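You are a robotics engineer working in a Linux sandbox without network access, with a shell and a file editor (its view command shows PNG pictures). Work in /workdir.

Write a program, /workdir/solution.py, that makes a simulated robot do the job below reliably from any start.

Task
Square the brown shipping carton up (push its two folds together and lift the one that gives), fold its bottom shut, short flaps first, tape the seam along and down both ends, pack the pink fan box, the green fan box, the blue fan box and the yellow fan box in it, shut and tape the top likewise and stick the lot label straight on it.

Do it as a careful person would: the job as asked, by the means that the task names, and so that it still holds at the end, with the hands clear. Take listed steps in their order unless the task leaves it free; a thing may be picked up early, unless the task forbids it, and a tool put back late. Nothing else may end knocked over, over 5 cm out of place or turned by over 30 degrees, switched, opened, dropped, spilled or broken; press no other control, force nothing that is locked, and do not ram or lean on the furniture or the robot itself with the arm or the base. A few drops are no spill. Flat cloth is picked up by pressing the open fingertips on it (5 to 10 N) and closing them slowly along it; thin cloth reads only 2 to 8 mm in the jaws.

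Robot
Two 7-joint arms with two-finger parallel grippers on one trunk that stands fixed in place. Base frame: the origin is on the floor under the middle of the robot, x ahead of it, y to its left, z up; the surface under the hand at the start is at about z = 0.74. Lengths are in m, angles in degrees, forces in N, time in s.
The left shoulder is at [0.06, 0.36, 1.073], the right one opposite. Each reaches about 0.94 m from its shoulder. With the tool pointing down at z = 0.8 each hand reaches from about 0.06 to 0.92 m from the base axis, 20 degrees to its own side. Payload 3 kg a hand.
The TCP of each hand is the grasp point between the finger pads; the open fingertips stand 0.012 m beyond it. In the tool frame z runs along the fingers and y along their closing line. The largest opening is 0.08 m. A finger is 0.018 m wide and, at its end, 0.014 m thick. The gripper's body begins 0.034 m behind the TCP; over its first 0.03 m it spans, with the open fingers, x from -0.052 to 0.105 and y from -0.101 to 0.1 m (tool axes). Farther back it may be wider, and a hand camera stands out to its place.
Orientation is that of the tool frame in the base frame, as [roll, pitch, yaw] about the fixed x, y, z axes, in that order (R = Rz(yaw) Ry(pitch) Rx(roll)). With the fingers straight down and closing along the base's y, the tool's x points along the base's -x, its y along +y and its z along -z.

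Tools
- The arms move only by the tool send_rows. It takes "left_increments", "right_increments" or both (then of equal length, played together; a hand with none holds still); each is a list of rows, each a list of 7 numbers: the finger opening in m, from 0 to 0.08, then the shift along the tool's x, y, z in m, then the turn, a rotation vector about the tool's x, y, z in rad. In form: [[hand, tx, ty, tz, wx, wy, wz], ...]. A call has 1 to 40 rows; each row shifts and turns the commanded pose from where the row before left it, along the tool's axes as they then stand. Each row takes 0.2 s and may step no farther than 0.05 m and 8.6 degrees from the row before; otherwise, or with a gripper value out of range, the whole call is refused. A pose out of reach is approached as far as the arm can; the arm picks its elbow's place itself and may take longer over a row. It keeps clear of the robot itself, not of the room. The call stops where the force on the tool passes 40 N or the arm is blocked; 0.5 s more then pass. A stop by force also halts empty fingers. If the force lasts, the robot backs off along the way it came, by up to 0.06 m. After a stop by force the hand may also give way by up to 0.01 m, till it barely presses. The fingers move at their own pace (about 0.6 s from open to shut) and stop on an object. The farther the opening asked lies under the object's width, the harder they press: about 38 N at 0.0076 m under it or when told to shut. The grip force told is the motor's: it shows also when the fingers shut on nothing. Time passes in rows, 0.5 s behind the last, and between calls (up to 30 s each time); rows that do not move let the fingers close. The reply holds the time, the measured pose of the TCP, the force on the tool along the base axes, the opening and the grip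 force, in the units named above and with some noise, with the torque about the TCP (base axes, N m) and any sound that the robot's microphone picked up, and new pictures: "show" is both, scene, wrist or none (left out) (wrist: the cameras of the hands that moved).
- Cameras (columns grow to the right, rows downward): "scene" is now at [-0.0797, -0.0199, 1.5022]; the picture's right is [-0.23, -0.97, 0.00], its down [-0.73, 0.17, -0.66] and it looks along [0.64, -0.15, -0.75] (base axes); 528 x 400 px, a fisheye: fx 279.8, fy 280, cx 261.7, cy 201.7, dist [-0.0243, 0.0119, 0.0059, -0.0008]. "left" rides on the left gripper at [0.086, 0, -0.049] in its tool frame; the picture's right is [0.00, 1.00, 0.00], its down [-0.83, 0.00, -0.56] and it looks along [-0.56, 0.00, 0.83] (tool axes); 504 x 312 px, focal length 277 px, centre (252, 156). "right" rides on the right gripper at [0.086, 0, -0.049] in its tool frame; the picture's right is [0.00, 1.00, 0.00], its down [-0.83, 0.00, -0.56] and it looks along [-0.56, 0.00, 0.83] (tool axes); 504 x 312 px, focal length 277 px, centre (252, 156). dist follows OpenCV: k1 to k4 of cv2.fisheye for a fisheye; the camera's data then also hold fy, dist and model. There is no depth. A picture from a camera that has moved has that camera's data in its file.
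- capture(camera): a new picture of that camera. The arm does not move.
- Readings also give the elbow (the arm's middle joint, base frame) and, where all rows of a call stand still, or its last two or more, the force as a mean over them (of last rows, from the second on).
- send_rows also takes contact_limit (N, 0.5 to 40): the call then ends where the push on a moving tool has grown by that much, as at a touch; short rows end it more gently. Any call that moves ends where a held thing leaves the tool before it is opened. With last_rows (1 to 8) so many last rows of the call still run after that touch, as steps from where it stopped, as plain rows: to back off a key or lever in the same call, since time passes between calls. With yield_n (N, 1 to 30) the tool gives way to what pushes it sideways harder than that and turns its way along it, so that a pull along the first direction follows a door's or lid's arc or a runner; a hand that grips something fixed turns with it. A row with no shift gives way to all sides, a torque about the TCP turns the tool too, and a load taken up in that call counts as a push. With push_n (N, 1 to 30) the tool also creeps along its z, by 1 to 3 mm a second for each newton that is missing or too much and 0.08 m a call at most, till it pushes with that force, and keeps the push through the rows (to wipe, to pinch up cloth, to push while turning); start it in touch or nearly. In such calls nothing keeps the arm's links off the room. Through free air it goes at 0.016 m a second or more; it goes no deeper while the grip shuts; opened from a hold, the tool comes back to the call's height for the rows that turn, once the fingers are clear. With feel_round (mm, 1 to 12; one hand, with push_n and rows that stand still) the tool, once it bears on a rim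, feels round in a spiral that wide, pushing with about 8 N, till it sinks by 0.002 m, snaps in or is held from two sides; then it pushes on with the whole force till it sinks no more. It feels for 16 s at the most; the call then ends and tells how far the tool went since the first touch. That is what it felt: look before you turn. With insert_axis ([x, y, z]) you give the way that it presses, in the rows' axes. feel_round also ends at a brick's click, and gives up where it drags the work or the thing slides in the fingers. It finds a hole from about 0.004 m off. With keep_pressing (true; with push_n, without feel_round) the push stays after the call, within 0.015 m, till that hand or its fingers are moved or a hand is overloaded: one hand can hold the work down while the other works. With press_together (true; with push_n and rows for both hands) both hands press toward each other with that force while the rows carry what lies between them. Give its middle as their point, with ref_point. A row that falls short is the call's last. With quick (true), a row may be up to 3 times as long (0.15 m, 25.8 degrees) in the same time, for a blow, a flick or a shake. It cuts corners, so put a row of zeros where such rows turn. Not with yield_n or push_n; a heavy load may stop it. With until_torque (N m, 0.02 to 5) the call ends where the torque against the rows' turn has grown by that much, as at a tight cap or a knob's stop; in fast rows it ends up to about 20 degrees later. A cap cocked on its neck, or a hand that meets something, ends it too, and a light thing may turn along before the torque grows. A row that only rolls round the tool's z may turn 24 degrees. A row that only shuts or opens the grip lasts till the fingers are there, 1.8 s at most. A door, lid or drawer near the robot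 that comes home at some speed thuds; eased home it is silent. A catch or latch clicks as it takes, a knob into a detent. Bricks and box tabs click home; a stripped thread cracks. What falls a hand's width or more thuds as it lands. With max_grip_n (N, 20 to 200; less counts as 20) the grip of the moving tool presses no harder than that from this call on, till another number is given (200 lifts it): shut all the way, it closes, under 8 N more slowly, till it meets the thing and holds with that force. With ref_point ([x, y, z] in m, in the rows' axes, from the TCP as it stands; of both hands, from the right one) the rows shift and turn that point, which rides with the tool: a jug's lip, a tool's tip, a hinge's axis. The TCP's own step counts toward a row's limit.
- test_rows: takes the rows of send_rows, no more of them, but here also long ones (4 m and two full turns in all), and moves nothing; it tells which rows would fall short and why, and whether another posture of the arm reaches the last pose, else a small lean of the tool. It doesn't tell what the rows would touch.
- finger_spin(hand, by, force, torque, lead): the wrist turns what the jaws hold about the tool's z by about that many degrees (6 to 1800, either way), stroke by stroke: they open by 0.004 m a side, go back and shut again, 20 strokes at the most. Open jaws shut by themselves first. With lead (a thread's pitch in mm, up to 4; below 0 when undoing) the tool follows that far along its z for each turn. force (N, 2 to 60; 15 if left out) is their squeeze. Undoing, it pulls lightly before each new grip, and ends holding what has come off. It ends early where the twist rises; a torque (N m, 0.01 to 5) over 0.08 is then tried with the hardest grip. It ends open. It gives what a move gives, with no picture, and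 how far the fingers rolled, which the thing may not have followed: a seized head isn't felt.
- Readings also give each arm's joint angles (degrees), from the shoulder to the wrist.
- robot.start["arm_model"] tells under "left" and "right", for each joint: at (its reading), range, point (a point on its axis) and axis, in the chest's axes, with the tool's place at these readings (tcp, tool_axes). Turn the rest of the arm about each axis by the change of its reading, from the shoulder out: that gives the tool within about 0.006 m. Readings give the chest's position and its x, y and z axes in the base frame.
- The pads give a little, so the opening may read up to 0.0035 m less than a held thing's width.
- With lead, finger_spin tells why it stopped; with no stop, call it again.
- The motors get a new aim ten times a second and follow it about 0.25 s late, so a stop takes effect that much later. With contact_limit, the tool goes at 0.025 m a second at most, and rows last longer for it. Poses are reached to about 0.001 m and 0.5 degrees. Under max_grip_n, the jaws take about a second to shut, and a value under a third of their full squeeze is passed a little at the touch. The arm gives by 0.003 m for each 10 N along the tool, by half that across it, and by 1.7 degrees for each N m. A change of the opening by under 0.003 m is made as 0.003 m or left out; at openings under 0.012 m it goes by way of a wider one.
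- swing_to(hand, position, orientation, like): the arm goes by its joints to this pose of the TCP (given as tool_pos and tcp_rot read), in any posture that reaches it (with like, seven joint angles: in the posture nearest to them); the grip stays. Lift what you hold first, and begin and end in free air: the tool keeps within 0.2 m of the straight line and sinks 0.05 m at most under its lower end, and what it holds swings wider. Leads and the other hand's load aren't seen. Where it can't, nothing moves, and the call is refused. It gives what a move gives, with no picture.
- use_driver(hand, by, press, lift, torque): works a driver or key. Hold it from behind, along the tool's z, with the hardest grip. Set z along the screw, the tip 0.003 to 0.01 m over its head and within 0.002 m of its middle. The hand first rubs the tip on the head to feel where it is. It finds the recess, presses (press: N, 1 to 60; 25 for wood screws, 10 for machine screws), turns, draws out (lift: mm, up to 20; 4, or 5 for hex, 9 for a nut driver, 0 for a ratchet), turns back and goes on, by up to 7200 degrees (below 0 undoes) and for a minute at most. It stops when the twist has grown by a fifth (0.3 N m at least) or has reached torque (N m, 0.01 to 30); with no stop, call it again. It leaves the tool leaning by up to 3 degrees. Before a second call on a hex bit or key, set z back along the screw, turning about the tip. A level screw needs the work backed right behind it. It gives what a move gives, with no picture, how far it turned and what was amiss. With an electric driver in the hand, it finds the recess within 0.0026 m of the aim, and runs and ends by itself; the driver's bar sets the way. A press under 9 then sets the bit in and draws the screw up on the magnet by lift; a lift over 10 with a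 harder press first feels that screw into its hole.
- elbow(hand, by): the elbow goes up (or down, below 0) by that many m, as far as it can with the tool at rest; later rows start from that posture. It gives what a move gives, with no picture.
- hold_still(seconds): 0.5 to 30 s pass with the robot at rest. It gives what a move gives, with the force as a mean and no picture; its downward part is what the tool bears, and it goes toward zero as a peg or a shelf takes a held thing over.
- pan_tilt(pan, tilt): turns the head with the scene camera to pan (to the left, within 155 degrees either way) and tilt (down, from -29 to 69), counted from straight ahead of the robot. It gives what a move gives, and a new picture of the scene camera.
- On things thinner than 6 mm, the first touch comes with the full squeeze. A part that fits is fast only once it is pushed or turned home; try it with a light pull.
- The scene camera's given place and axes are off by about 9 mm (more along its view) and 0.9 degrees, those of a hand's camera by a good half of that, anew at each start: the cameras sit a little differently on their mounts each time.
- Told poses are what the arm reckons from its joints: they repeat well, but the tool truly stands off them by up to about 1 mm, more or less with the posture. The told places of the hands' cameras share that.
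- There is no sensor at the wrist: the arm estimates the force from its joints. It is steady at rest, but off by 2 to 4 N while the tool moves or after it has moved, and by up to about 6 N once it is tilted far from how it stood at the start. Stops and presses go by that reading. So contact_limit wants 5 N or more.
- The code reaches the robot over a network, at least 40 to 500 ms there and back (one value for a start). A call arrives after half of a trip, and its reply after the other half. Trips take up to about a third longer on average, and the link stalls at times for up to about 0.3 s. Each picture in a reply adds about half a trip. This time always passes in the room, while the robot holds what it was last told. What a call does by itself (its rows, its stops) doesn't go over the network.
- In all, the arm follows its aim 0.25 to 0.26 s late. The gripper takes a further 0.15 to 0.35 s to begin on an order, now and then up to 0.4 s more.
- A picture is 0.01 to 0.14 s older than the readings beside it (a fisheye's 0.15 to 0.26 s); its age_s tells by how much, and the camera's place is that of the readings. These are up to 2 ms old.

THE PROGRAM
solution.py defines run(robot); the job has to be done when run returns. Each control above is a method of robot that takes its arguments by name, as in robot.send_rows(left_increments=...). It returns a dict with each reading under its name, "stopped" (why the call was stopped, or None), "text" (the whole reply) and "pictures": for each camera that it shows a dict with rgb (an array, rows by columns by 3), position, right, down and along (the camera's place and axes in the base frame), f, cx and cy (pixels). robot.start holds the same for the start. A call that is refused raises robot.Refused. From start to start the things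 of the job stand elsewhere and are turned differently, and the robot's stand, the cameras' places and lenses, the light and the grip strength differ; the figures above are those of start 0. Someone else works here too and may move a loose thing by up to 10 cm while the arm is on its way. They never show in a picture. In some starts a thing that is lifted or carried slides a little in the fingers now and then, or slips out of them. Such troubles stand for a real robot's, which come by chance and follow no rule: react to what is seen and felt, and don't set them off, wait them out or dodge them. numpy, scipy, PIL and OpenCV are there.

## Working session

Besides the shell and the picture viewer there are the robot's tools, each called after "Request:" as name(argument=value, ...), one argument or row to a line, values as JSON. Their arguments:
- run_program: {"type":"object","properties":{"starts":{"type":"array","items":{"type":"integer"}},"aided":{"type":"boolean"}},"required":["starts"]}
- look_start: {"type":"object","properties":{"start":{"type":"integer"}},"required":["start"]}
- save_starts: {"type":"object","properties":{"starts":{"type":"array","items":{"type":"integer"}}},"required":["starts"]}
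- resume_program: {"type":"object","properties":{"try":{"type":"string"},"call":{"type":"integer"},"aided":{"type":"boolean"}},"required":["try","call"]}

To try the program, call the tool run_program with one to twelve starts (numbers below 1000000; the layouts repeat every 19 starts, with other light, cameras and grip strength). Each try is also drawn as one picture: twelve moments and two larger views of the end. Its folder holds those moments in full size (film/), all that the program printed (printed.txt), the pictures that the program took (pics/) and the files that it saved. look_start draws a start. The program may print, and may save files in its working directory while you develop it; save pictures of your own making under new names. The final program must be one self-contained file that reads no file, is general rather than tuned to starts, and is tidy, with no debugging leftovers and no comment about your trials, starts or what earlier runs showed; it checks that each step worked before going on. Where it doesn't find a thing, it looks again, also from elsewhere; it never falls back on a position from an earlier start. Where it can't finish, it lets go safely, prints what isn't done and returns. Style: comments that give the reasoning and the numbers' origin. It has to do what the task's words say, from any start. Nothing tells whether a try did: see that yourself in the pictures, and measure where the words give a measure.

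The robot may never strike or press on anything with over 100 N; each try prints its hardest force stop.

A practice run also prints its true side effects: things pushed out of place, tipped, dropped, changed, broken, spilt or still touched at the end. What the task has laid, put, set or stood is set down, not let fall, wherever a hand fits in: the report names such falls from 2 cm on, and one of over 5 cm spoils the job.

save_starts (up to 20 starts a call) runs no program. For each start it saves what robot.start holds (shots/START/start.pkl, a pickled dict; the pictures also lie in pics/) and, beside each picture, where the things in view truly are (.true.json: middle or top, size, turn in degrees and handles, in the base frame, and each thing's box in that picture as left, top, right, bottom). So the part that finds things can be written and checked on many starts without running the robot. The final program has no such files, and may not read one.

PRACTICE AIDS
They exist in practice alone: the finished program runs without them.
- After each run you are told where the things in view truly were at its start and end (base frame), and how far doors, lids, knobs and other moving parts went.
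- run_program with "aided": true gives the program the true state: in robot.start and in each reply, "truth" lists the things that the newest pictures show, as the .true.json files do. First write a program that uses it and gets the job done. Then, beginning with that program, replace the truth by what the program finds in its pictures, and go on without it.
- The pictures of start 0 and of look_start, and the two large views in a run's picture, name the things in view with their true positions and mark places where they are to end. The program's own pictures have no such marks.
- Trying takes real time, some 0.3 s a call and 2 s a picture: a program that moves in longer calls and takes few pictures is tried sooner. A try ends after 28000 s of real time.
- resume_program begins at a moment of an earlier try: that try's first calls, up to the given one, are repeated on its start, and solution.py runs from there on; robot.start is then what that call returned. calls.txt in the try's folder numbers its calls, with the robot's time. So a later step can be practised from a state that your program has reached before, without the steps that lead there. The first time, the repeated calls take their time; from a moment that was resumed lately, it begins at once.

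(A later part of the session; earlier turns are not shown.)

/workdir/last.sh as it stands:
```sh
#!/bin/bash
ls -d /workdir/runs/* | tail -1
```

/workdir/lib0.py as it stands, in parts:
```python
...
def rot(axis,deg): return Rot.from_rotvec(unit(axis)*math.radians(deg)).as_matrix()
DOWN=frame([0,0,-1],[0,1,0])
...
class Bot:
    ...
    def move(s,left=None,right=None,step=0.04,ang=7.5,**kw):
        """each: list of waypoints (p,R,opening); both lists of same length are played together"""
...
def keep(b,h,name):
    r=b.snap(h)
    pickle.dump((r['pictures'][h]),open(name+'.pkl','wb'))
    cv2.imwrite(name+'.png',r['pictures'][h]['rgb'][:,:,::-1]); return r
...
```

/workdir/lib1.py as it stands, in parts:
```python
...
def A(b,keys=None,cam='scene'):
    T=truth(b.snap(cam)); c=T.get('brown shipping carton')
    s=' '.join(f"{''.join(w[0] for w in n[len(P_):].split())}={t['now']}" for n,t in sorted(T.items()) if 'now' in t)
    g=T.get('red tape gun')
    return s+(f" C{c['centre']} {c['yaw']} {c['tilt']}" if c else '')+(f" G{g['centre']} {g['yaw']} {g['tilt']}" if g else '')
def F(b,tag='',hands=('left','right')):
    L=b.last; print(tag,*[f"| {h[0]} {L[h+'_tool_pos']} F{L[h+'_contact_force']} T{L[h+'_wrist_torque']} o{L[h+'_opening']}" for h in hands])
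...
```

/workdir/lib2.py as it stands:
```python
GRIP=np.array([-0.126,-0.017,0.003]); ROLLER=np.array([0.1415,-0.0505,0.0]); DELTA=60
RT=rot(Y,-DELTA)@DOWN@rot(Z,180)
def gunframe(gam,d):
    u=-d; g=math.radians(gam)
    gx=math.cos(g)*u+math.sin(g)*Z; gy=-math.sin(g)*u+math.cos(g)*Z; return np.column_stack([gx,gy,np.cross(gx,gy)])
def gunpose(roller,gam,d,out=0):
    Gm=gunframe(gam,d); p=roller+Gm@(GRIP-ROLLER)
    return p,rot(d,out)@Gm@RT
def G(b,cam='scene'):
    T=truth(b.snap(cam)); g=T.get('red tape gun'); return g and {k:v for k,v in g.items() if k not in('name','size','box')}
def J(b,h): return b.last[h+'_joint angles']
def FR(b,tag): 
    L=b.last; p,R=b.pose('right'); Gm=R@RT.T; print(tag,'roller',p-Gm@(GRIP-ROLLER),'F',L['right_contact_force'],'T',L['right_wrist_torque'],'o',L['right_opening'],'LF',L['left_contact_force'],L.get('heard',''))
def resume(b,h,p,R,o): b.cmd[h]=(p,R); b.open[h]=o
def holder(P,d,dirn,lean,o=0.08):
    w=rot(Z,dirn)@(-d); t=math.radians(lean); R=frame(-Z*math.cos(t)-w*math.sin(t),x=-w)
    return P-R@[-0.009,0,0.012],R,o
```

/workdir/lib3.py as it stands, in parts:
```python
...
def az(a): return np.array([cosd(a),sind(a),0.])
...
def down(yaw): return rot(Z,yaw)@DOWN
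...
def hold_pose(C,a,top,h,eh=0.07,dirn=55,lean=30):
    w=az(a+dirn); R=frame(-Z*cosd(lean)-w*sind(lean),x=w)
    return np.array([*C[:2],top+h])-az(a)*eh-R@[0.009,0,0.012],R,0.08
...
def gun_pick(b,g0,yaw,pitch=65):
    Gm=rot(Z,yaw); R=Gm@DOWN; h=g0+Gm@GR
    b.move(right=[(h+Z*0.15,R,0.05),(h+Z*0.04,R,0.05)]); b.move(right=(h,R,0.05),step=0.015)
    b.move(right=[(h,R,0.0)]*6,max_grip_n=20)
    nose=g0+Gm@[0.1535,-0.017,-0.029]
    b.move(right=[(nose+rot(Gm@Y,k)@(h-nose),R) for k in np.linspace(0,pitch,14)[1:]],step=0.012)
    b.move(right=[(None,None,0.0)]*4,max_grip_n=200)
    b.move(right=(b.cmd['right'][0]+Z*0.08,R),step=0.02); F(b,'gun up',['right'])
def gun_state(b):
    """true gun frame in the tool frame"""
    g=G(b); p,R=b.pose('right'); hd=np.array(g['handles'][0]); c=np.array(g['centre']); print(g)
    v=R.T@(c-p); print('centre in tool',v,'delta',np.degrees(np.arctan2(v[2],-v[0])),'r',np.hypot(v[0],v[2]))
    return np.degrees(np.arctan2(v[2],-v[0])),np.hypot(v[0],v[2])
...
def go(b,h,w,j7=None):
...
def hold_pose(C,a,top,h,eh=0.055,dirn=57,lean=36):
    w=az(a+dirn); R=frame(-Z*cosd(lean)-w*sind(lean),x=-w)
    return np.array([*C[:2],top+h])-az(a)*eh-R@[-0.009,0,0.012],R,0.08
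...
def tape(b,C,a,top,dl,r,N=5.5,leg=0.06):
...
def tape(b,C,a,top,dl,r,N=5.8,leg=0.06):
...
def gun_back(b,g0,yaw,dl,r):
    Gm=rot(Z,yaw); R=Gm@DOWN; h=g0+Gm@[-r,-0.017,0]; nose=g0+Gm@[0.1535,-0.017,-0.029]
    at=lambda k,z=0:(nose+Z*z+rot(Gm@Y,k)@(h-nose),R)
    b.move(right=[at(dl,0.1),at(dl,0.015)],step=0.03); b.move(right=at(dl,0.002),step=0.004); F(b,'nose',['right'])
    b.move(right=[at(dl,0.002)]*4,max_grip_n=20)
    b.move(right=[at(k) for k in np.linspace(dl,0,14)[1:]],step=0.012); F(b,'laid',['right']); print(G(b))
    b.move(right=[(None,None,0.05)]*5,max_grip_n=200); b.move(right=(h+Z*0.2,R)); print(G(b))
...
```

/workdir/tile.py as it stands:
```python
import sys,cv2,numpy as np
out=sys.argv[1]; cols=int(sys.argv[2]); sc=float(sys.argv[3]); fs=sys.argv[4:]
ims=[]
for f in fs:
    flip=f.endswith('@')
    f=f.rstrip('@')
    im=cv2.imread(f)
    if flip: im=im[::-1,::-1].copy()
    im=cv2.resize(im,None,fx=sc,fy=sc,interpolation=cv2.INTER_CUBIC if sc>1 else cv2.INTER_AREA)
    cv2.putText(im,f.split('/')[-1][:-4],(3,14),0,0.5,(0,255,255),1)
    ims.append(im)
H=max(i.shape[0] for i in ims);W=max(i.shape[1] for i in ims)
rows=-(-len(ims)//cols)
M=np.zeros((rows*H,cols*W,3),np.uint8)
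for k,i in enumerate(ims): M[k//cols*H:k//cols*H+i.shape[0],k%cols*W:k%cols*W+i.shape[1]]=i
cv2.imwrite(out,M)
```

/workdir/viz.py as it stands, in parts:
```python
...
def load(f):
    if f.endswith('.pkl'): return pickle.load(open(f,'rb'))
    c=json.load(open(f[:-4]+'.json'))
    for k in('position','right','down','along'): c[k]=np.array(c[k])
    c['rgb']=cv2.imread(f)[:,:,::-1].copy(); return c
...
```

```bash
cd /workdir && D=$(./last.sh); head -22 $D/printed.txt | cut -c1-200; python tile.py v/a.png 2 1.5 $D/s3.png $D/t2.png $D/lw.png $D/rw.png
```

```text
go left [  53   15    0  110    0   60 -202] [  38   32   20   89   -4   42 -199] err [ 0.5 -0.2  0.4] [-0.17  0.25 -0.  ] 
h | l [0.4949, -0.2521, 0.8595] F[-3.0, 9.8, 19.5] T[-0.48, 0.18, -0.56] o0.0795
gun up | r [0.6472, -0.5211, 1.0889] F[0.3, -0.5, -4.7] T[-0.03, 0.33, -0.02] o0.0221
{'centre': [0.694, -0.497, 0.966], 'yaw': 9.0, 'tilt': 67, 'foot_top_z': [0.813, 1.12], 'handles': [[0.661, -0.519, 1.053]]}
centre in tool [-0.0498  0.0164  0.123 ] delta 67.96054134929577 r 0.1326861814977828
start L [  54   43   -1  103   -9   -3 -171] R [  6  13  19 105  19  73  36] t 664.2
wall roller e,lat,h [-0.1293  0.0033 -0.0614] F [-7.5  0.9 -5.2] T 1.16 o 0.0221 LF [-3.4, 9.1, 20.2] rip
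wall roller e,lat,h [-0.1283  0.0031 -0.0068] F [-4.6  0.8 -6. ] T 1.18 o 0.0224 LF [-3.0, 9.2, 19.8] snap, rip, rip
30 roller e,lat,h [-0.1262  0.0034 -0.0008] F [-4.8  0.8 -3. ] T 1.16 o 0.0224 LF [-2.9, 8.7, 19.8] rip
60 roller e,lat,h [-0.1209  0.0032  0.0042] F [-2.5  1.3 -3. ] T 0.7 o 0.0224 LF [-2.8, 8.8, 19.9] 
90 roller e,lat,h [-0.1182  0.0028  0.0078] F [-1.8  1.4 -3.1] T 0.39 o 0.0224 LF [-2.7, 8.8, 19.7] 
top roller e,lat,h [-0.0776  0.0019  0.0108] F [-0.6  0.7  5.7] T 0.47 o 0.0221 LF [-2.6, 9.0, 19.9] rip
aside L [  64   18   -3  128   -9   14 -163] R [  1   0  15 109  21  84  29] t 680.4
end roller e,lat,h [0.1139 0.0022 0.0058] F [-0.   0.4  1.1] T 1.11 o 0.0221 LF [0.9, 4.1, -1.1] rip, rip, rip, rip
held roller e,lat,h [0.1143 0.0019 0.0056] F [ 0.5 -0.1  1. ] T 0.94 o 0.0221 LF [-4.5, 9.1, 25.5] 
 L [  45   38    3  113  -14   -8 -172] R [-22  -2 -19 131  34  98 -43] t 701.3
(0.132, -0.001) roller e,lat,h [ 0.1343  0.002  -0.006 ] F [ 0.5  0.4 -6. ] T -0.37 o 0.0221 LF [-5.1, 10.0, 26.4] 
(0.145, 0.0) roller e,lat,h [ 0.1435  0.0031 -0.001 ] F [ 0.8  0.8 -6. ] T -0.38 o 0.0221 LF [-4.9, 9.7, 25.8] 
(0.14, -0.012) roller e,lat,h [ 0.1384  0.0034 -0.0129] F [ 1.4  0.4 -5. ] T -0.4 o 0.0221 LF [-4.8, 9.2, 26.0] 
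-0.014 roller e,lat,h [ 0.126   0.0055 -0.007 ] F [ 4.6  0.6 -5.7] T -1.15 o 0.0227 LF [-4.8, 9.7, 25.8] rip
-0.03 roller e,lat,h [ 0.1254  0.0044 -0.0227] F [ 3.7  0.6 -6.3] T -1.06 o 0.0227 LF [-4.7, 9.2, 25.7] rip
-0.06 roller e,lat,h [ 0.1247  0.0055 -0.0527] F [ 5.3  0.5 -4.3] T -1.35 o 0.0227 LF [-4.8, 9.4, 25.9] rip, snap, rip
```

View /workdir/v/a.png

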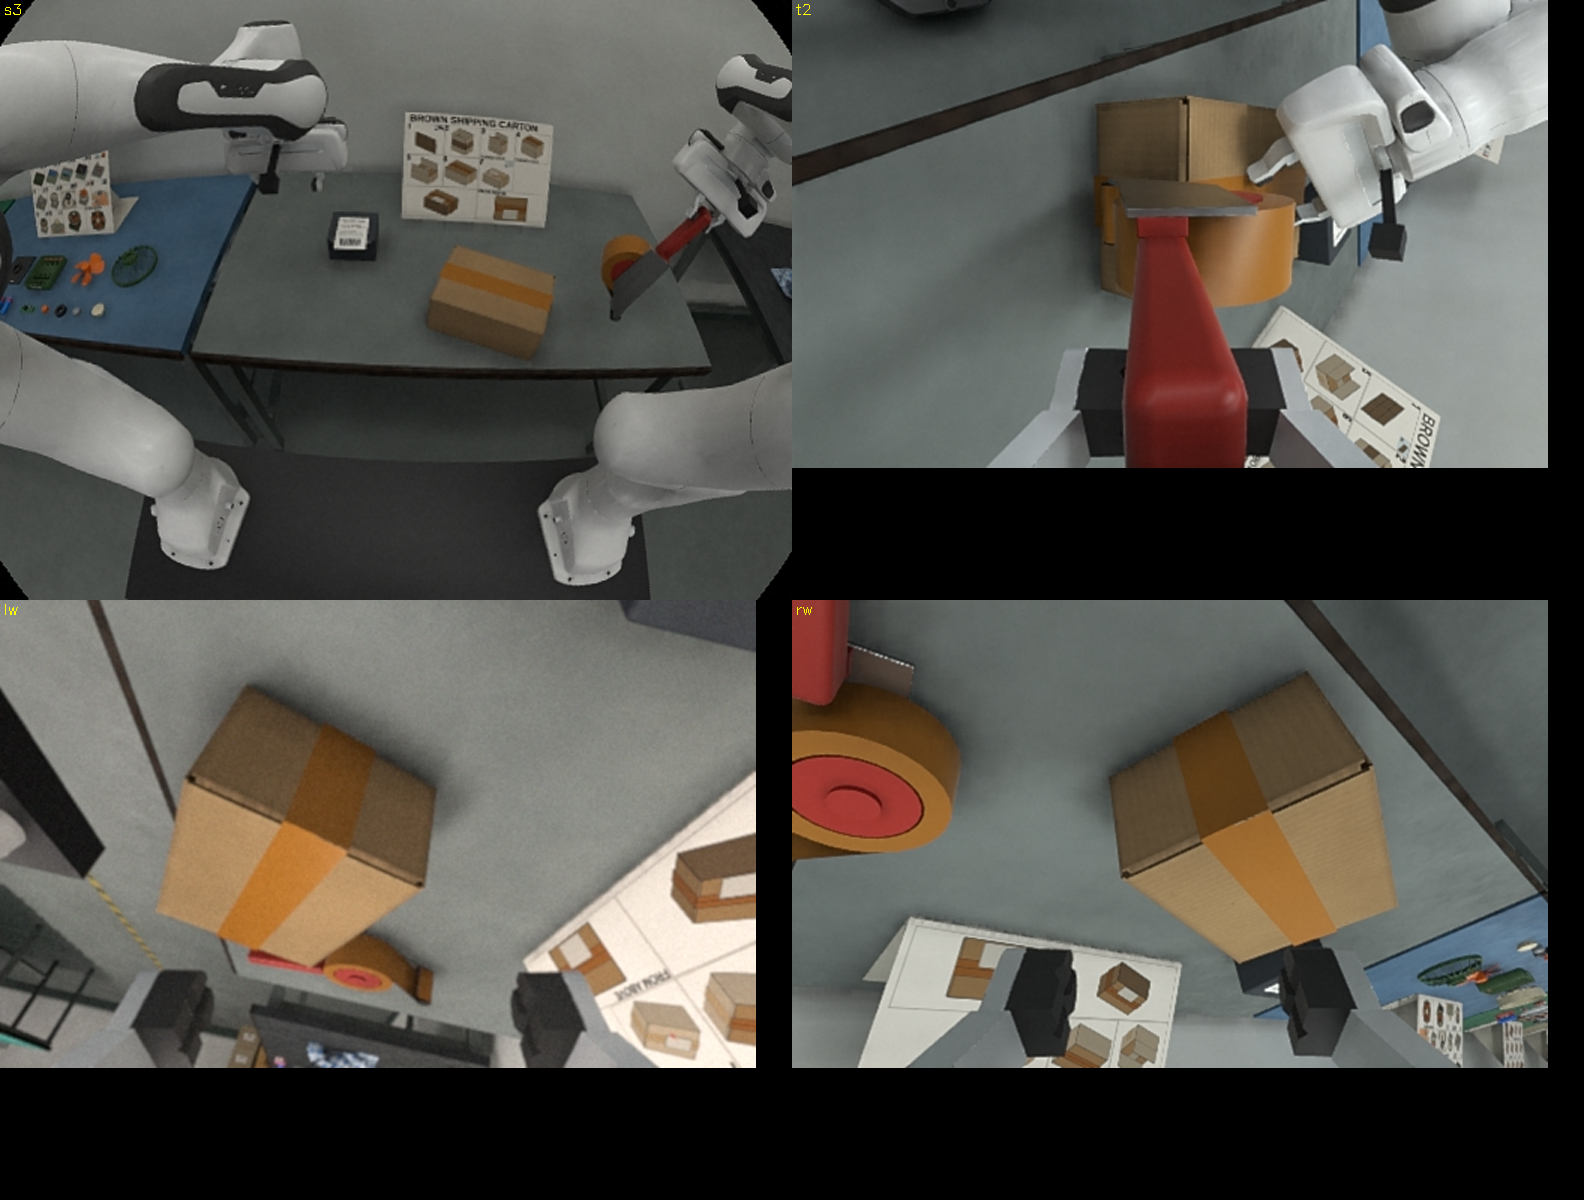

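```bash
cd /workdir && grep -h -E "rip|snap" runs/040*/printed.txt | cut -c1-170; grep -h "heard" -r runs/052*/calls.txt | head -3; ls shots/1/pics; python - <<'EOF'
import pickle
s=pickle.load(open('/workdir/shots/1/start.pkl','rb')); print(s['text'][:1500])
EOF
ls runs/0*/ | grep -i -E "leaf|lab|feed" | head; ls v | head -50
```

```text
wall roller e,lat,h [-0.1267  0.0007 -0.0053] F [-4.2  0.9 -5. ] T 1.27 o 0.0224 LF [1.0, 5.0, 20.6] rip, rip
30 roller e,lat,h [-0.124   0.0008  0.0002] F [-3.6  0.4 -2.5] T 1.11 o 0.0224 LF [1.2, 5.2, 20.6] rip
top roller e,lat,h [-0.0743  0.0009  0.0108] F [-0.7  1.4  3. ] T 0.36 o 0.0221 LF [1.0, 6.4, 20.4] rip
end roller e,lat,h [ 0.1158 -0.0005  0.0081] F [-0.8  0.9  1.9] T 1.36 o 0.0221 LF [-1.5, 2.6, -0.5] rip, rip, rip, rip
-0.014 roller e,lat,h [ 0.1312  0.0008 -0.0084] F [ 4.2  1.2 -5.9] T -1.04 o 0.0221 LF [0.2, 6.4, 23.4] rip
-0.03 roller e,lat,h [ 0.1308  0.0004 -0.0237] F [ 3.4  0.7 -5.1] T -1.22 o 0.0224 LF [-0.1, 6.9, 23.5] rip
-0.06 roller e,lat,h [ 0.1304  0.0007 -0.053 ] F [ 3.2  0.9 -6.3] T -0.9 o 0.0224 LF [-0.1, 7.3, 24.0] rip
off roller e,lat,h [ 0.2271  0.     -0.0586] F [ 0.7  0.8 -6.2] T -0.17 o 0.0224 LF [-0.8, 7.6, 24.2] snap
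000_left.json
000_left.png
000_left.true.json
000_right.json
000_right.png
000_right.true.json
000_scene.json
000_scene.png
000_scene.true.json
clock: 0.0
left_tool_pos: [0.5519, 0.2151, 1.0538]
left_tcp_rot: [-180.0, 0.0, 180.0]
left_contact_force: [0.0, 0.0, 0.0]
left_wrist_torque: [0.0, 0.0, 0.0]
left_opening: 0.08
left_finger_force: 0.1
left_joint angles: [11.4, -4.8, 4.9, 126.9, 0.5, 57.9, 16.1]
left_elbow: [0.1131, 0.3421, 1.3951]
right_tool_pos: [0.6307, -0.2298, 1.0547]
right_tcp_rot: [-180.0, 0.0, -179.9]
right_contact_force: [0.0, 0.0, 0.0]
right_wrist_torque: [0.0, 0.0, 0.0]
right_opening: 0.08
right_finger_force: 0.1
right_joint angles: [8.4, 7.2, 4.7, 111.8, -0.7, 61.0, 13.3]
right_elbow: [0.1792, -0.3357, 1.3762]
chest position: [-0.0, -0.0, 1.073]
chest axes: [[1.0, 0.0004, 0.0], [-0.0004, 1.0, 0.0], [0.0, 0.0, 1.0]]
head pan, tilt: [0.7, 37.5]
a.png
m0.png
m1.png
m2.png
m3.png
```

```bash
cd /workdir && cat > e22.py <<'EOF'
def run(robot):
    b=Bot(robot)
    C=np.array([0.513,-0.2018,0]); a=70.3; f=np.cross(az(a),Z); top=0.845
    H=lambda h,*k:hold_pose(C,a,top,h,0.055,*k)
    go(b,'left',H(0.16,35,20)); b.move(left=H(0.07,35,20))
    b.move(left=H(-0.008,35,20),step=0.006)
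    b.move(left=[H(-0.008,42,25),H(-0.008,50,31),H(-0.008,57,36),H(-0.014,57,36)],ang=3,step=0.003); F(b,'h',['left'])
    g0=np.array([0.585,-0.515,0.769])
    gun_pick(b,g0,10); dl,r=gun_state(b)
    tape(b,C,a,top,dl,r,leg=0.043)
    dl,r=gun_state(b)
    gun_back(b,g0,10,dl,r)
    b.move(right=([0.5,-0.5,1.1],DOWN)); print(A(b))
    b.move(left=(C+az(a)*0.25+Z*0.92,rot(az(a-90),-30)@down(a-180+10))); keep(b,'left','lw'); go(b,'left',(np.array([0.5,0.2,1.1]),DOWN))
    b.move(right=(C-az(a)*0.25+Z*0.92,rot(az(a-90),30)@down(a-10))); keep(b,'right','rw'); go(b,'right',(np.array([0.5,-0.5,1.1]),DOWN))
EOF
cat lib0.py lib1.py lib2.py lib3.py lib4.py e22.py > solution.py
```

```text
(no output)
```

Request:
resume_program(
  try="051_start4",
  call=256,
  aided=true,
)

```text
start 4: the program ran to its end; ended at 769 s after 54 calls; force stops 0; side effects: none; picture: runs/053_start4/film.png
truly, at the start (base frame, m): brown shipping carton middle [0.545, -0.085, 0.742], turned -90.0 degrees; pink fan box middle [0.51, 0.115, 0.759], turned 0.0 degrees; brown shipping carton inside top [0.5, -0.085, 0.828], turned -90.0 degrees; green fan box middle [0.643, 0.307, 0.759], turned 76.0 degrees; blue fan box middle [0.512, 0.334, 0.759], turned 163.0 degrees; yellow fan box middle [0.744, 0.33, 0.759], turned -110.0 degrees; lot label middle [0.695, 0.13, 0.815], turned -90.0 degrees; brown shipping carton left wall middle [0.545, -0.05, 0.749], turned to 2.0 degrees (shut 90.0, open 0.0); brown shipping carton left bottom flap middle [0.455, -0.05, 0.749], turned to 0.0 degrees (shut 90.0, open 0.0); brown shipping carton front bottom flap middle [0.451, -0.085, 0.742], turned to 0.0 degrees (shut 90.0, open 0.0); brown shipping carton left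 top flap middle [0.635, -0.05, 0.749], turned to 0.0 degrees (shut 90.0, open 0.0); brown shipping carton back wall middle [0.545, -0.255, 0.752], turned to 178.0 degrees (shut 90.0, open 0.0); brown shipping carton front top flap middle [0.639, -0.085, 0.742], turned to 0.0 degrees (shut 90.0, open 0.0); brown shipping carton back bottom flap middle [0.451, -0.255, 0.752], turned to 0.0 degrees (shut 90.0, open 0.0); brown shipping carton back top flap middle [0.639, -0.255, 0.752], turned to 0.0 degrees (shut 90.0, open 0.0); label feeder middle [0.721, 0.13, 0.777], turned -90.0 degrees
truly, at the end (base frame, m): brown shipping carton middle [0.594, -0.231, 0.792], turned -110.0 degrees; lot label middle [0.695, 0.13, 0.815], turned -90.0 degrees; brown shipping carton right top flap middle [0.487, -0.275, 0.839], turned to 90.0 degrees (shut 90.0, open 0.0); red tape gun middle [0.584, -0.516, 0.769], turned 10.0 degrees; brown shipping carton right wall middle [0.472, -0.316, 0.792], turned to 90.6 degrees (shut 90.0, open 0.0); brown shipping carton front top flap middle [0.554, -0.217, 0.843], turned to 90.3 degrees (shut 90.0, open 0.0); label feeder middle [0.721, 0.13, 0.777], turned -90.0 degrees; brown shipping carton back top flap middle [0.472, -0.185, 0.843], turned to 90.3 degrees (shut 90.0, open 0.0); brown shipping carton left top flap middle [0.539, -0.127, 0.839], turned to 90.0 degrees (shut 90.0, open 0.0); brown shipping carton left wall middle [0.554, -0.086, 0.792], turned to 90.6 degrees (shut 90.0, open 0.0)
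truly, parts that move: brown shipping carton left wall turns from 90 (shut) to 0 (open) degrees: 2 at the start, 2 to 90.6 on the way, 90.6 at the end; brown shipping carton left bottom flap turns from 90 (shut) to 0 (open) degrees: 0 at the start, 0 to 89.7 on the way, 89.7 at the end; brown shipping carton front bottom flap turns from 90 (shut) to 0 (open) degrees: 0 at the start, 0 to 0 on the way, 0 at the end; brown shipping carton left top flap turns from 90 (shut) to 0 (open) degrees: 0 at the start, 0 to 90 on the way, 90 at the end; brown shipping carton back wall turns from 90 (shut) to 0 (open) degrees: 178 at the start, 89.3 to 178 on the way, 89.4 at the end; brown shipping carton front top flap turns from 90 (shut) to 0 (open) degrees: 0 at the start, 0 to 90.3 on the way, 90.3 at the end; brown shipping carton back bottom flap turns from 90 (shut) to 0 (open) degrees: 0 at the start, 0 to 0 on the way, 0 at the end; brown shipping carton back top flap turns from 90 (shut) to 0 (open) degrees: 0 at the start, 0 to 90.3 on the way, 90.3 at the end
at,h [-0.0783  0.003   0.0105] F [-1.5  0.7  5. ] T 0.54 o 0.0221 LF [-0.2, 4.3, 20.1] rip
aside L [  60   18    1  127  -11   15 -162] R [  1   0  15 109  21  84  29] t 679.6
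end roller e,lat,h [0.1132 0.0013 0.0063] F [1.2 1.1 0.7] T 1.3 o 0.0221 LF [0.0, 1.5, -1.6] rip, rip, rip, rip
held roller e,lat,h [0.1137 0.0017 0.006 ] F [0.5 0.7 0.9] T 1.16 o 0.0221 LF [-5.4, 11.3, 24.1] 
 L [  44   38    4  113  -13   -7 -173] R [-22  -2 -19 131  34  98 -42] t 700.4
(0.132, -0.001) roller e,lat,h [ 0.1352  0.002  -0.0063] F [-0.8  1.8 -6.1] T -0.44 o 0.0221 LF [-5.5, 10.7, 23.8] 
(0.145, 0.0) roller e,lat,h [ 0.1445  0.0015 -0.0021] F [ 0.4  0.4 -5.9] T -0.34 o 0.0221 LF [-5.6, 11.6, 24.4] 
(0.14, -0.012) roller e,lat,h [ 0.1396  0.0012 -0.0147] F [-0.3 -0.1 -6.6] T -0.45 o 0.0221 LF [-5.4, 11.0, 23.9] 
-0.014 roller e,lat,h [ 0.1276  0.003  -0.0078] F [ 4.9  0.7 -4.4] T -1.18 o 0.0224 LF [-5.8, 11.4, 24.1] rip
-0.03 roller e,lat,h [ 0.1267  0.003  -0.0243] F [ 4.3  1.  -5. ] T -1.18 o 0.0224 LF [-5.7, 11.6, 24.4] rip
-0.043 roller e,lat,h [ 0.1259  0.0041 -0.0357] F [ 4.3 -0.3 -5.8] T -1.1 o 0.0224 LF [-5.3, 11.1, 24.3] rip
 L [  44   38    4  113  -13   -7 -173] R [-21  -1 -18 133  33  92 -43] t 710.7
off roller e,lat,h [ 0.2249  0.0029 -0.0448] F [ 0.6  0.8 -6.2] T -0.33 o 0.0224 LF [-6.0, 12.1, 24.9] snap
away roller e,lat,h [0.2507 0.0022 0.0475] F [-0.3  1.3 -6. ] T -0.23 o 0.0224 LF [0.4, 1.9, -2.4] 
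go left [ 20  15   0 110   0  60  20] [ 19 -15   1 131   0  64  20] err [-0.2  0.2  0.2] [-0.1 -0.2 -0.1] 
ftf=90.3 rtf=90.0 rw=90.6 G[0.427, -0.442, 1.041] 70.0 90
{'centre': [0.427, -0.442, 1.041], 'yaw': 70.0, 'tilt': 90, 'foot_top_z': [0.875, 1.206], 'handles': [[0.412, -0.485, 1.124]]}
centre in tool [-0.0486  0.0134  0.1242] delta 68.64662857938048 r 0.13337245895559702
nose | r [0.6638, -0.5192, 1.0184] F[-0.6, 0.8, -3.5] T[-0.28, 0.16, 0.03] o0.0221
laid | r [0.4582, -0.5551, 0.77] F[-3.5, -0.8, 6.8] T[-0.04, -0.34, -0.03] o0.0221
{'centre': [0.583, -0.517, 0.771], 'yaw': 10.0, 'tilt': 2, 'foot_top_z': [0.735, 0.806], 'handles': [[0.494, -0.549, 0.767]]}
{'centre': [0.584, -0.516, 0.769], 'yaw': 10.0, 'tilt': 0, 'foot_top_z': [0.74, 0.798], 'handles': [[0.495, -0.549, 0.769]]}
btf=90.3 ftf=90.3 rtf=90.0 rw=90.6 G[0.584, -0.516, 0.769] 10.0 0
go left [ 20  15   0 110   0  60  20] [ 21 -15  -1 131   0  64  20] err [0.  0.2 0. ] [-0.1  0.  -0.1] 
go right [-18  15   0 110   0  60 -18] [-16 -16  -2 132   0  64 -18] err [-0.1  0.2 -0.5] [ 0.3 -0.2  0.2]
```

```bash
cd /workdir && D=$(./last.sh); grep -E "^wall" $D/printed.txt | cut -c1-200; python tile.py v/a.png 2 1.5 $D/lw.png $D/rw.png
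```

```text
wall roller e,lat,h [-0.1295  0.0034 -0.0439] F [-7.1  1.3 -5.6] T 1.21 o 0.0221 LF [-0.7, 4.1, 20.3] rip
wall roller e,lat,h [-0.1286  0.0031 -0.0064] F [-5.3 -0.3 -5.1] T 1.03 o 0.0224 LF [-0.8, 3.7, 20.3] rip
```

View /workdir/v/a.png

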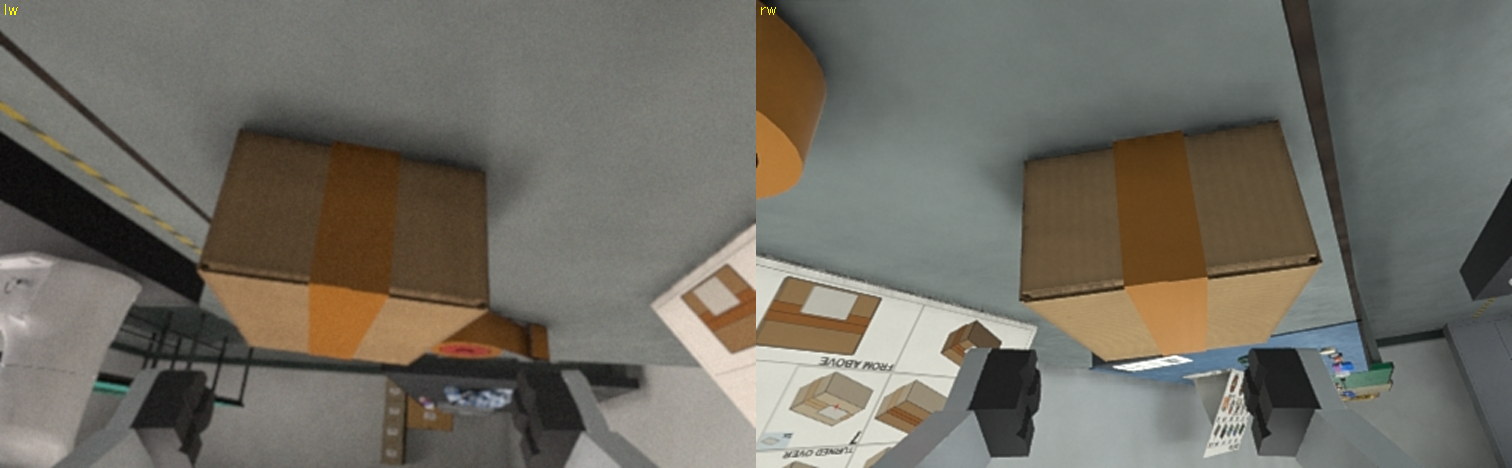

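```bash
cd /workdir && ls && cat lib0.py lib1.py lib2.py
```

```text
aik.py
col.py
e1.py
e10.py
e11.py
e12.py
e13.py
e14.py
e15.py
e16.py
e17.py
e18.py
e19.py
e2.py
e20.py
e21.py
e22.py
e2_turn.py
e3.py
e4.py
e5.py
e6.py
e7.py
e8.py
e9.py
edge.py
k1.py
k10.py
k11.py
k12.py
k13.py
k2.py
k3.py
k4.py
k5.py
k6.py
k7.py
k8.py
k9.py
kin.py
last.sh
lay.py
lib0.py
lib1.py
lib2.py
lib3.py
lib4.py
mont.py
pics
runs
shots
solution.py
start0
tile.py
v
viz.py
import numpy as np, cv2, math
from scipy.spatial.transform import Rotation as Rot, Slerp
np.set_printoptions(precision=4, suppress=True, linewidth=200)
def unit(v):
    v=np.asarray(v,float); return v/np.linalg.norm(v)
def frame(z,y=None,x=None):
    z=unit(z)
    if y is not None:
        y=np.asarray(y,float); y=unit(y-z*(y@z)); x=np.cross(y,z)
    else:
        x=np.asarray(x,float); x=unit(x-z*(x@z)); y=np.cross(z,x)
    return np.column_stack([x,y,z])
def rot(axis,deg): return Rot.from_rotvec(unit(axis)*math.radians(deg)).as_matrix()
DOWN=frame([0,0,-1],[0,1,0])
CAMP=np.array([0.086,0,-0.049]); CAMR=np.array([[0,1,0],[-0.8275,0,-0.5615],[-0.5615,0,0.8275]]).T
def cam_pose(eye,target,up=(0,0,1)):
    a=unit(np.asarray(target,float)-eye); d=-np.asarray(up,float); d=unit(d-a*(d@a)); r=np.cross(d,a)
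    R=np.column_stack([r,d,a])@CAMR.T
    R=Rot.from_matrix(R).as_matrix()
    return np.asarray(eye,float)-R@CAMP,R
class Bot:
    def __init__(s,robot):
        s.r=robot; s.last=dict(robot.start); s.cmd={}; s.open={}
        for h in('left','right'):
            s.cmd[h]=s.pose(h); s.open[h]=min(0.08,s.last[h+'_opening'])
    def pose(s,h):
        return np.array(s.last[h+'_tool_pos']),Rot.from_euler('xyz',s.last[h+'_tcp_rot'],degrees=True).as_matrix()
    def call(s,name,**k):
        r=getattr(s.r,name)(**k); s.last.pop('heard',None); s.last.update(r); return r
    def move(s,left=None,right=None,step=0.04,ang=7.5,**kw):
        """each: list of waypoints (p,R,opening); both lists of same length are played together"""
        W={h:w for h,w in(('left',left),('right',right)) if w is not None}
        for h in W:
            if isinstance(W[h],tuple): W[h]=[W[h]]
        n=max(len(w) for w in W.values())
        cur={h:s.cmd[h] for h in W}; rows={h:[] for h in W}; op=dict(s.open)
        for i in range(n):
            seg={}; m=1
            for h,w in W.items():
                p,R,o=(list(w[min(i,len(w)-1)])+[None,None])[:3]
                p=cur[h][0] if p is None else np.asarray(p,float); R=cur[h][1] if R is None else R
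                if o is not None: op[h]=o
                rv=Rot.from_matrix(cur[h][1].T@R).as_rotvec()
                seg[h]=(p,R,rv)
                m=max(m,math.ceil(np.linalg.norm(p-cur[h][0])/step-1e-6),math.ceil(np.degrees(np.linalg.norm(rv))/ang-1e-6))
            for h,(p,R,rv) in seg.items():
                p0,R0=cur[h]
                for k in range(m):
                    Rk=R0@Rot.from_rotvec(rv*k/m).as_matrix()
                    rows[h].append([float(op[h])]+[float(v) for v in Rk.T@(p-p0)/m]+[float(v) for v in rv/m])
                cur[h]=(p,R)
        N=len(next(iter(rows.values())))
        for a in range(0,N,40):
            r=s.call('send_rows',**{h+'_increments':rows[h][a:a+40] for h in W},**kw)
            short=[k+': '+str(v) for k,v in r.items() if 'reach' in k or 'short' in k]
            if r['stopped'] or short:
                print('STOP',r['stopped'],short)
                if not getattr(s,'lax',False): raise RuntimeError('stop')
                for h in W: s.cmd[h]=s.pose(h); s.open[h]=op[h]
                return r
        for h in W: s.cmd[h]=cur[h]; s.open[h]=op[h]
        return r
    def swing(s,h,p,R,**k):
        r=s.call('swing_to',hand=h,position=[float(v) for v in p],orientation=[float(v) for v in Rot.from_matrix(R).as_euler('xyz',degrees=True)],**k)
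        s.cmd[h]=s.pose(h); return r
    def snap(s,c,name=None):
        r=s.call('capture',camera=c)
        if name: cv2.imwrite(name+'.png',r['pictures'][c]['rgb'][:,:,::-1])
        return r
    def show(s,tag=''):
        L=s.last
        print(tag,'t',L['clock'],*[f"| {h[0]} {L[h+'_tool_pos']} {L[h+'_tcp_rot']} F{L[h+'_contact_force']} o{L[h+'_opening']} g{L[h+'_finger_force']}" for h in('left','right')])
def truth(r):
    t=r.get('truth')
    if isinstance(t,dict): t=t.get('things',t)
    return {x['name']:x for x in (t or [])}

import pickle
def keep(b,h,name):
    r=b.snap(h)
    pickle.dump((r['pictures'][h]),open(name+'.pkl','wb'))
    cv2.imwrite(name+'.png',r['pictures'][h]['rgb'][:,:,::-1]); return r
def angles(r):
    T=truth(r)
    s=' '.join(f"{n.replace('brown shipping carton ','').replace(' flap','').replace(' ','_')}={t['now']}" for n,t in T.items() if 'now' in t)
    c=T.get('brown shipping carton')
    return s+(f" C{c['centre']} yaw{c['yaw']} tilt{c['tilt']}" if c else '')
Z=np.array([0,0,1.]);X=np.array([1.,0,0]);Y=np.array([0,1.,0])
P_='brown shipping carton '
def A(b,keys=None,cam='scene'):
    T=truth(b.snap(cam)); c=T.get('brown shipping carton')
    s=' '.join(f"{''.join(w[0] for w in n[len(P_):].split())}={t['now']}" for n,t in sorted(T.items()) if 'now' in t)
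    g=T.get('red tape gun')
    return s+(f" C{c['centre']} {c['yaw']} {c['tilt']}" if c else '')+(f" G{g['centre']} {g['yaw']} {g['tilt']}" if g else '')
def F(b,tag='',hands=('left','right')):
    L=b.last; print(tag,*[f"| {h[0]} {L[h+'_tool_pos']} F{L[h+'_contact_force']} T{L[h+'_wrist_torque']} o{L[h+'_opening']}" for h in hands])
def short_flaps(b,C,e,rim):
    f=np.cross(e,Z); R=frame(-Z,y=e)
    def at(s,lat,h): return (np.array([*C[:2],rim+h+0.012])+s*e*(0.122-lat+0.054)+f*0.027,R,0.08)
    def both(L,**k): return b.move(left=[at(1,*a) for a in L],right=[at(-1,*a) for a in L],**k)
    both([(-0.02,0.13),(-0.015,0.07)])
    both([(0.0,0.07),(0.025,0.063),(0.045,0.048),(0.057,0.025),(0.06,0.002)],step=0.008); F(b,'90'); print(A(b))
    both([(0.06,-0.030)],step=0.005); F(b,'125'); print(A(b))
    both([(0.06,0.01)],step=0.01); both([(0.06,0.06),(0.03,0.14)]); print(A(b))
def long_flaps(b,C,e,rim):
    f=np.cross(e,Z)
    def at(s,a,r=0.062,off=0.0):
        t=np.radians(a); o=np.array([*C[:2],rim])+s*f*0.087
        R=frame(-Z*math.cos(.44)-s*f*math.sin(.44),x=s*f)
        tip=o+(-s*f*np.sin(t)+Z*np.cos(t))*r+(s*f*np.cos(t)+Z*np.sin(t))*(0.002+off)
        return (tip-R@np.array([-0.009 if a<65 else 0.009,0,0.012]),R,0.06)
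    def both(L,**k): return b.move(left=[at(-1,*a) for a in L],right=[at(1,*a) for a in L],**k)
    up=lambda w,d:(w[0]+d,w[1],w[2])
    b.move(left=up(at(-1,0,off=0.02),Z*0.1),right=up(at(1,0,off=0.02),Z*0.1))
    both([(0,0.062,0.02)])
    both([(a,) for a in range(0,61,10)]+[(66,0.047),(75,0.047),(82,0.047)],step=0.008); F(b,'82'); print(A(b))
    b.move(left=up(at(-1,82,0.047),Z*0.1-f*0.03),right=up(at(1,82,0.047),Z*0.1+f*0.03),step=0.015); print(A(b))
GRIP=np.array([-0.126,-0.017,0.003]); ROLLER=np.array([0.1415,-0.0505,0.0]); DELTA=60
RT=rot(Y,-DELTA)@DOWN@rot(Z,180)
def gunframe(gam,d):
    u=-d; g=math.radians(gam)
    gx=math.cos(g)*u+math.sin(g)*Z; gy=-math.sin(g)*u+math.cos(g)*Z; return np.column_stack([gx,gy,np.cross(gx,gy)])
def gunpose(roller,gam,d,out=0):
    Gm=gunframe(gam,d); p=roller+Gm@(GRIP-ROLLER)
    return p,rot(d,out)@Gm@RT
def G(b,cam='scene'):
    T=truth(b.snap(cam)); g=T.get('red tape gun'); return g and {k:v for k,v in g.items() if k not in('name','size','box')}
def J(b,h): return b.last[h+'_joint angles']
def FR(b,tag): 
    L=b.last; p,R=b.pose('right'); Gm=R@RT.T; print(tag,'roller',p-Gm@(GRIP-ROLLER),'F',L['right_contact_force'],'T',L['right_wrist_torque'],'o',L['right_opening'],'LF',L['left_contact_force'],L.get('heard',''))
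def resume(b,h,p,R,o): b.cmd[h]=(p,R); b.open[h]=o
def holder(P,d,dirn,lean,o=0.08):
    w=rot(Z,dirn)@(-d); t=math.radians(lean); R=frame(-Z*math.cos(t)-w*math.sin(t),x=-w)
    return P-R@[-0.009,0,0.012],R,o
```

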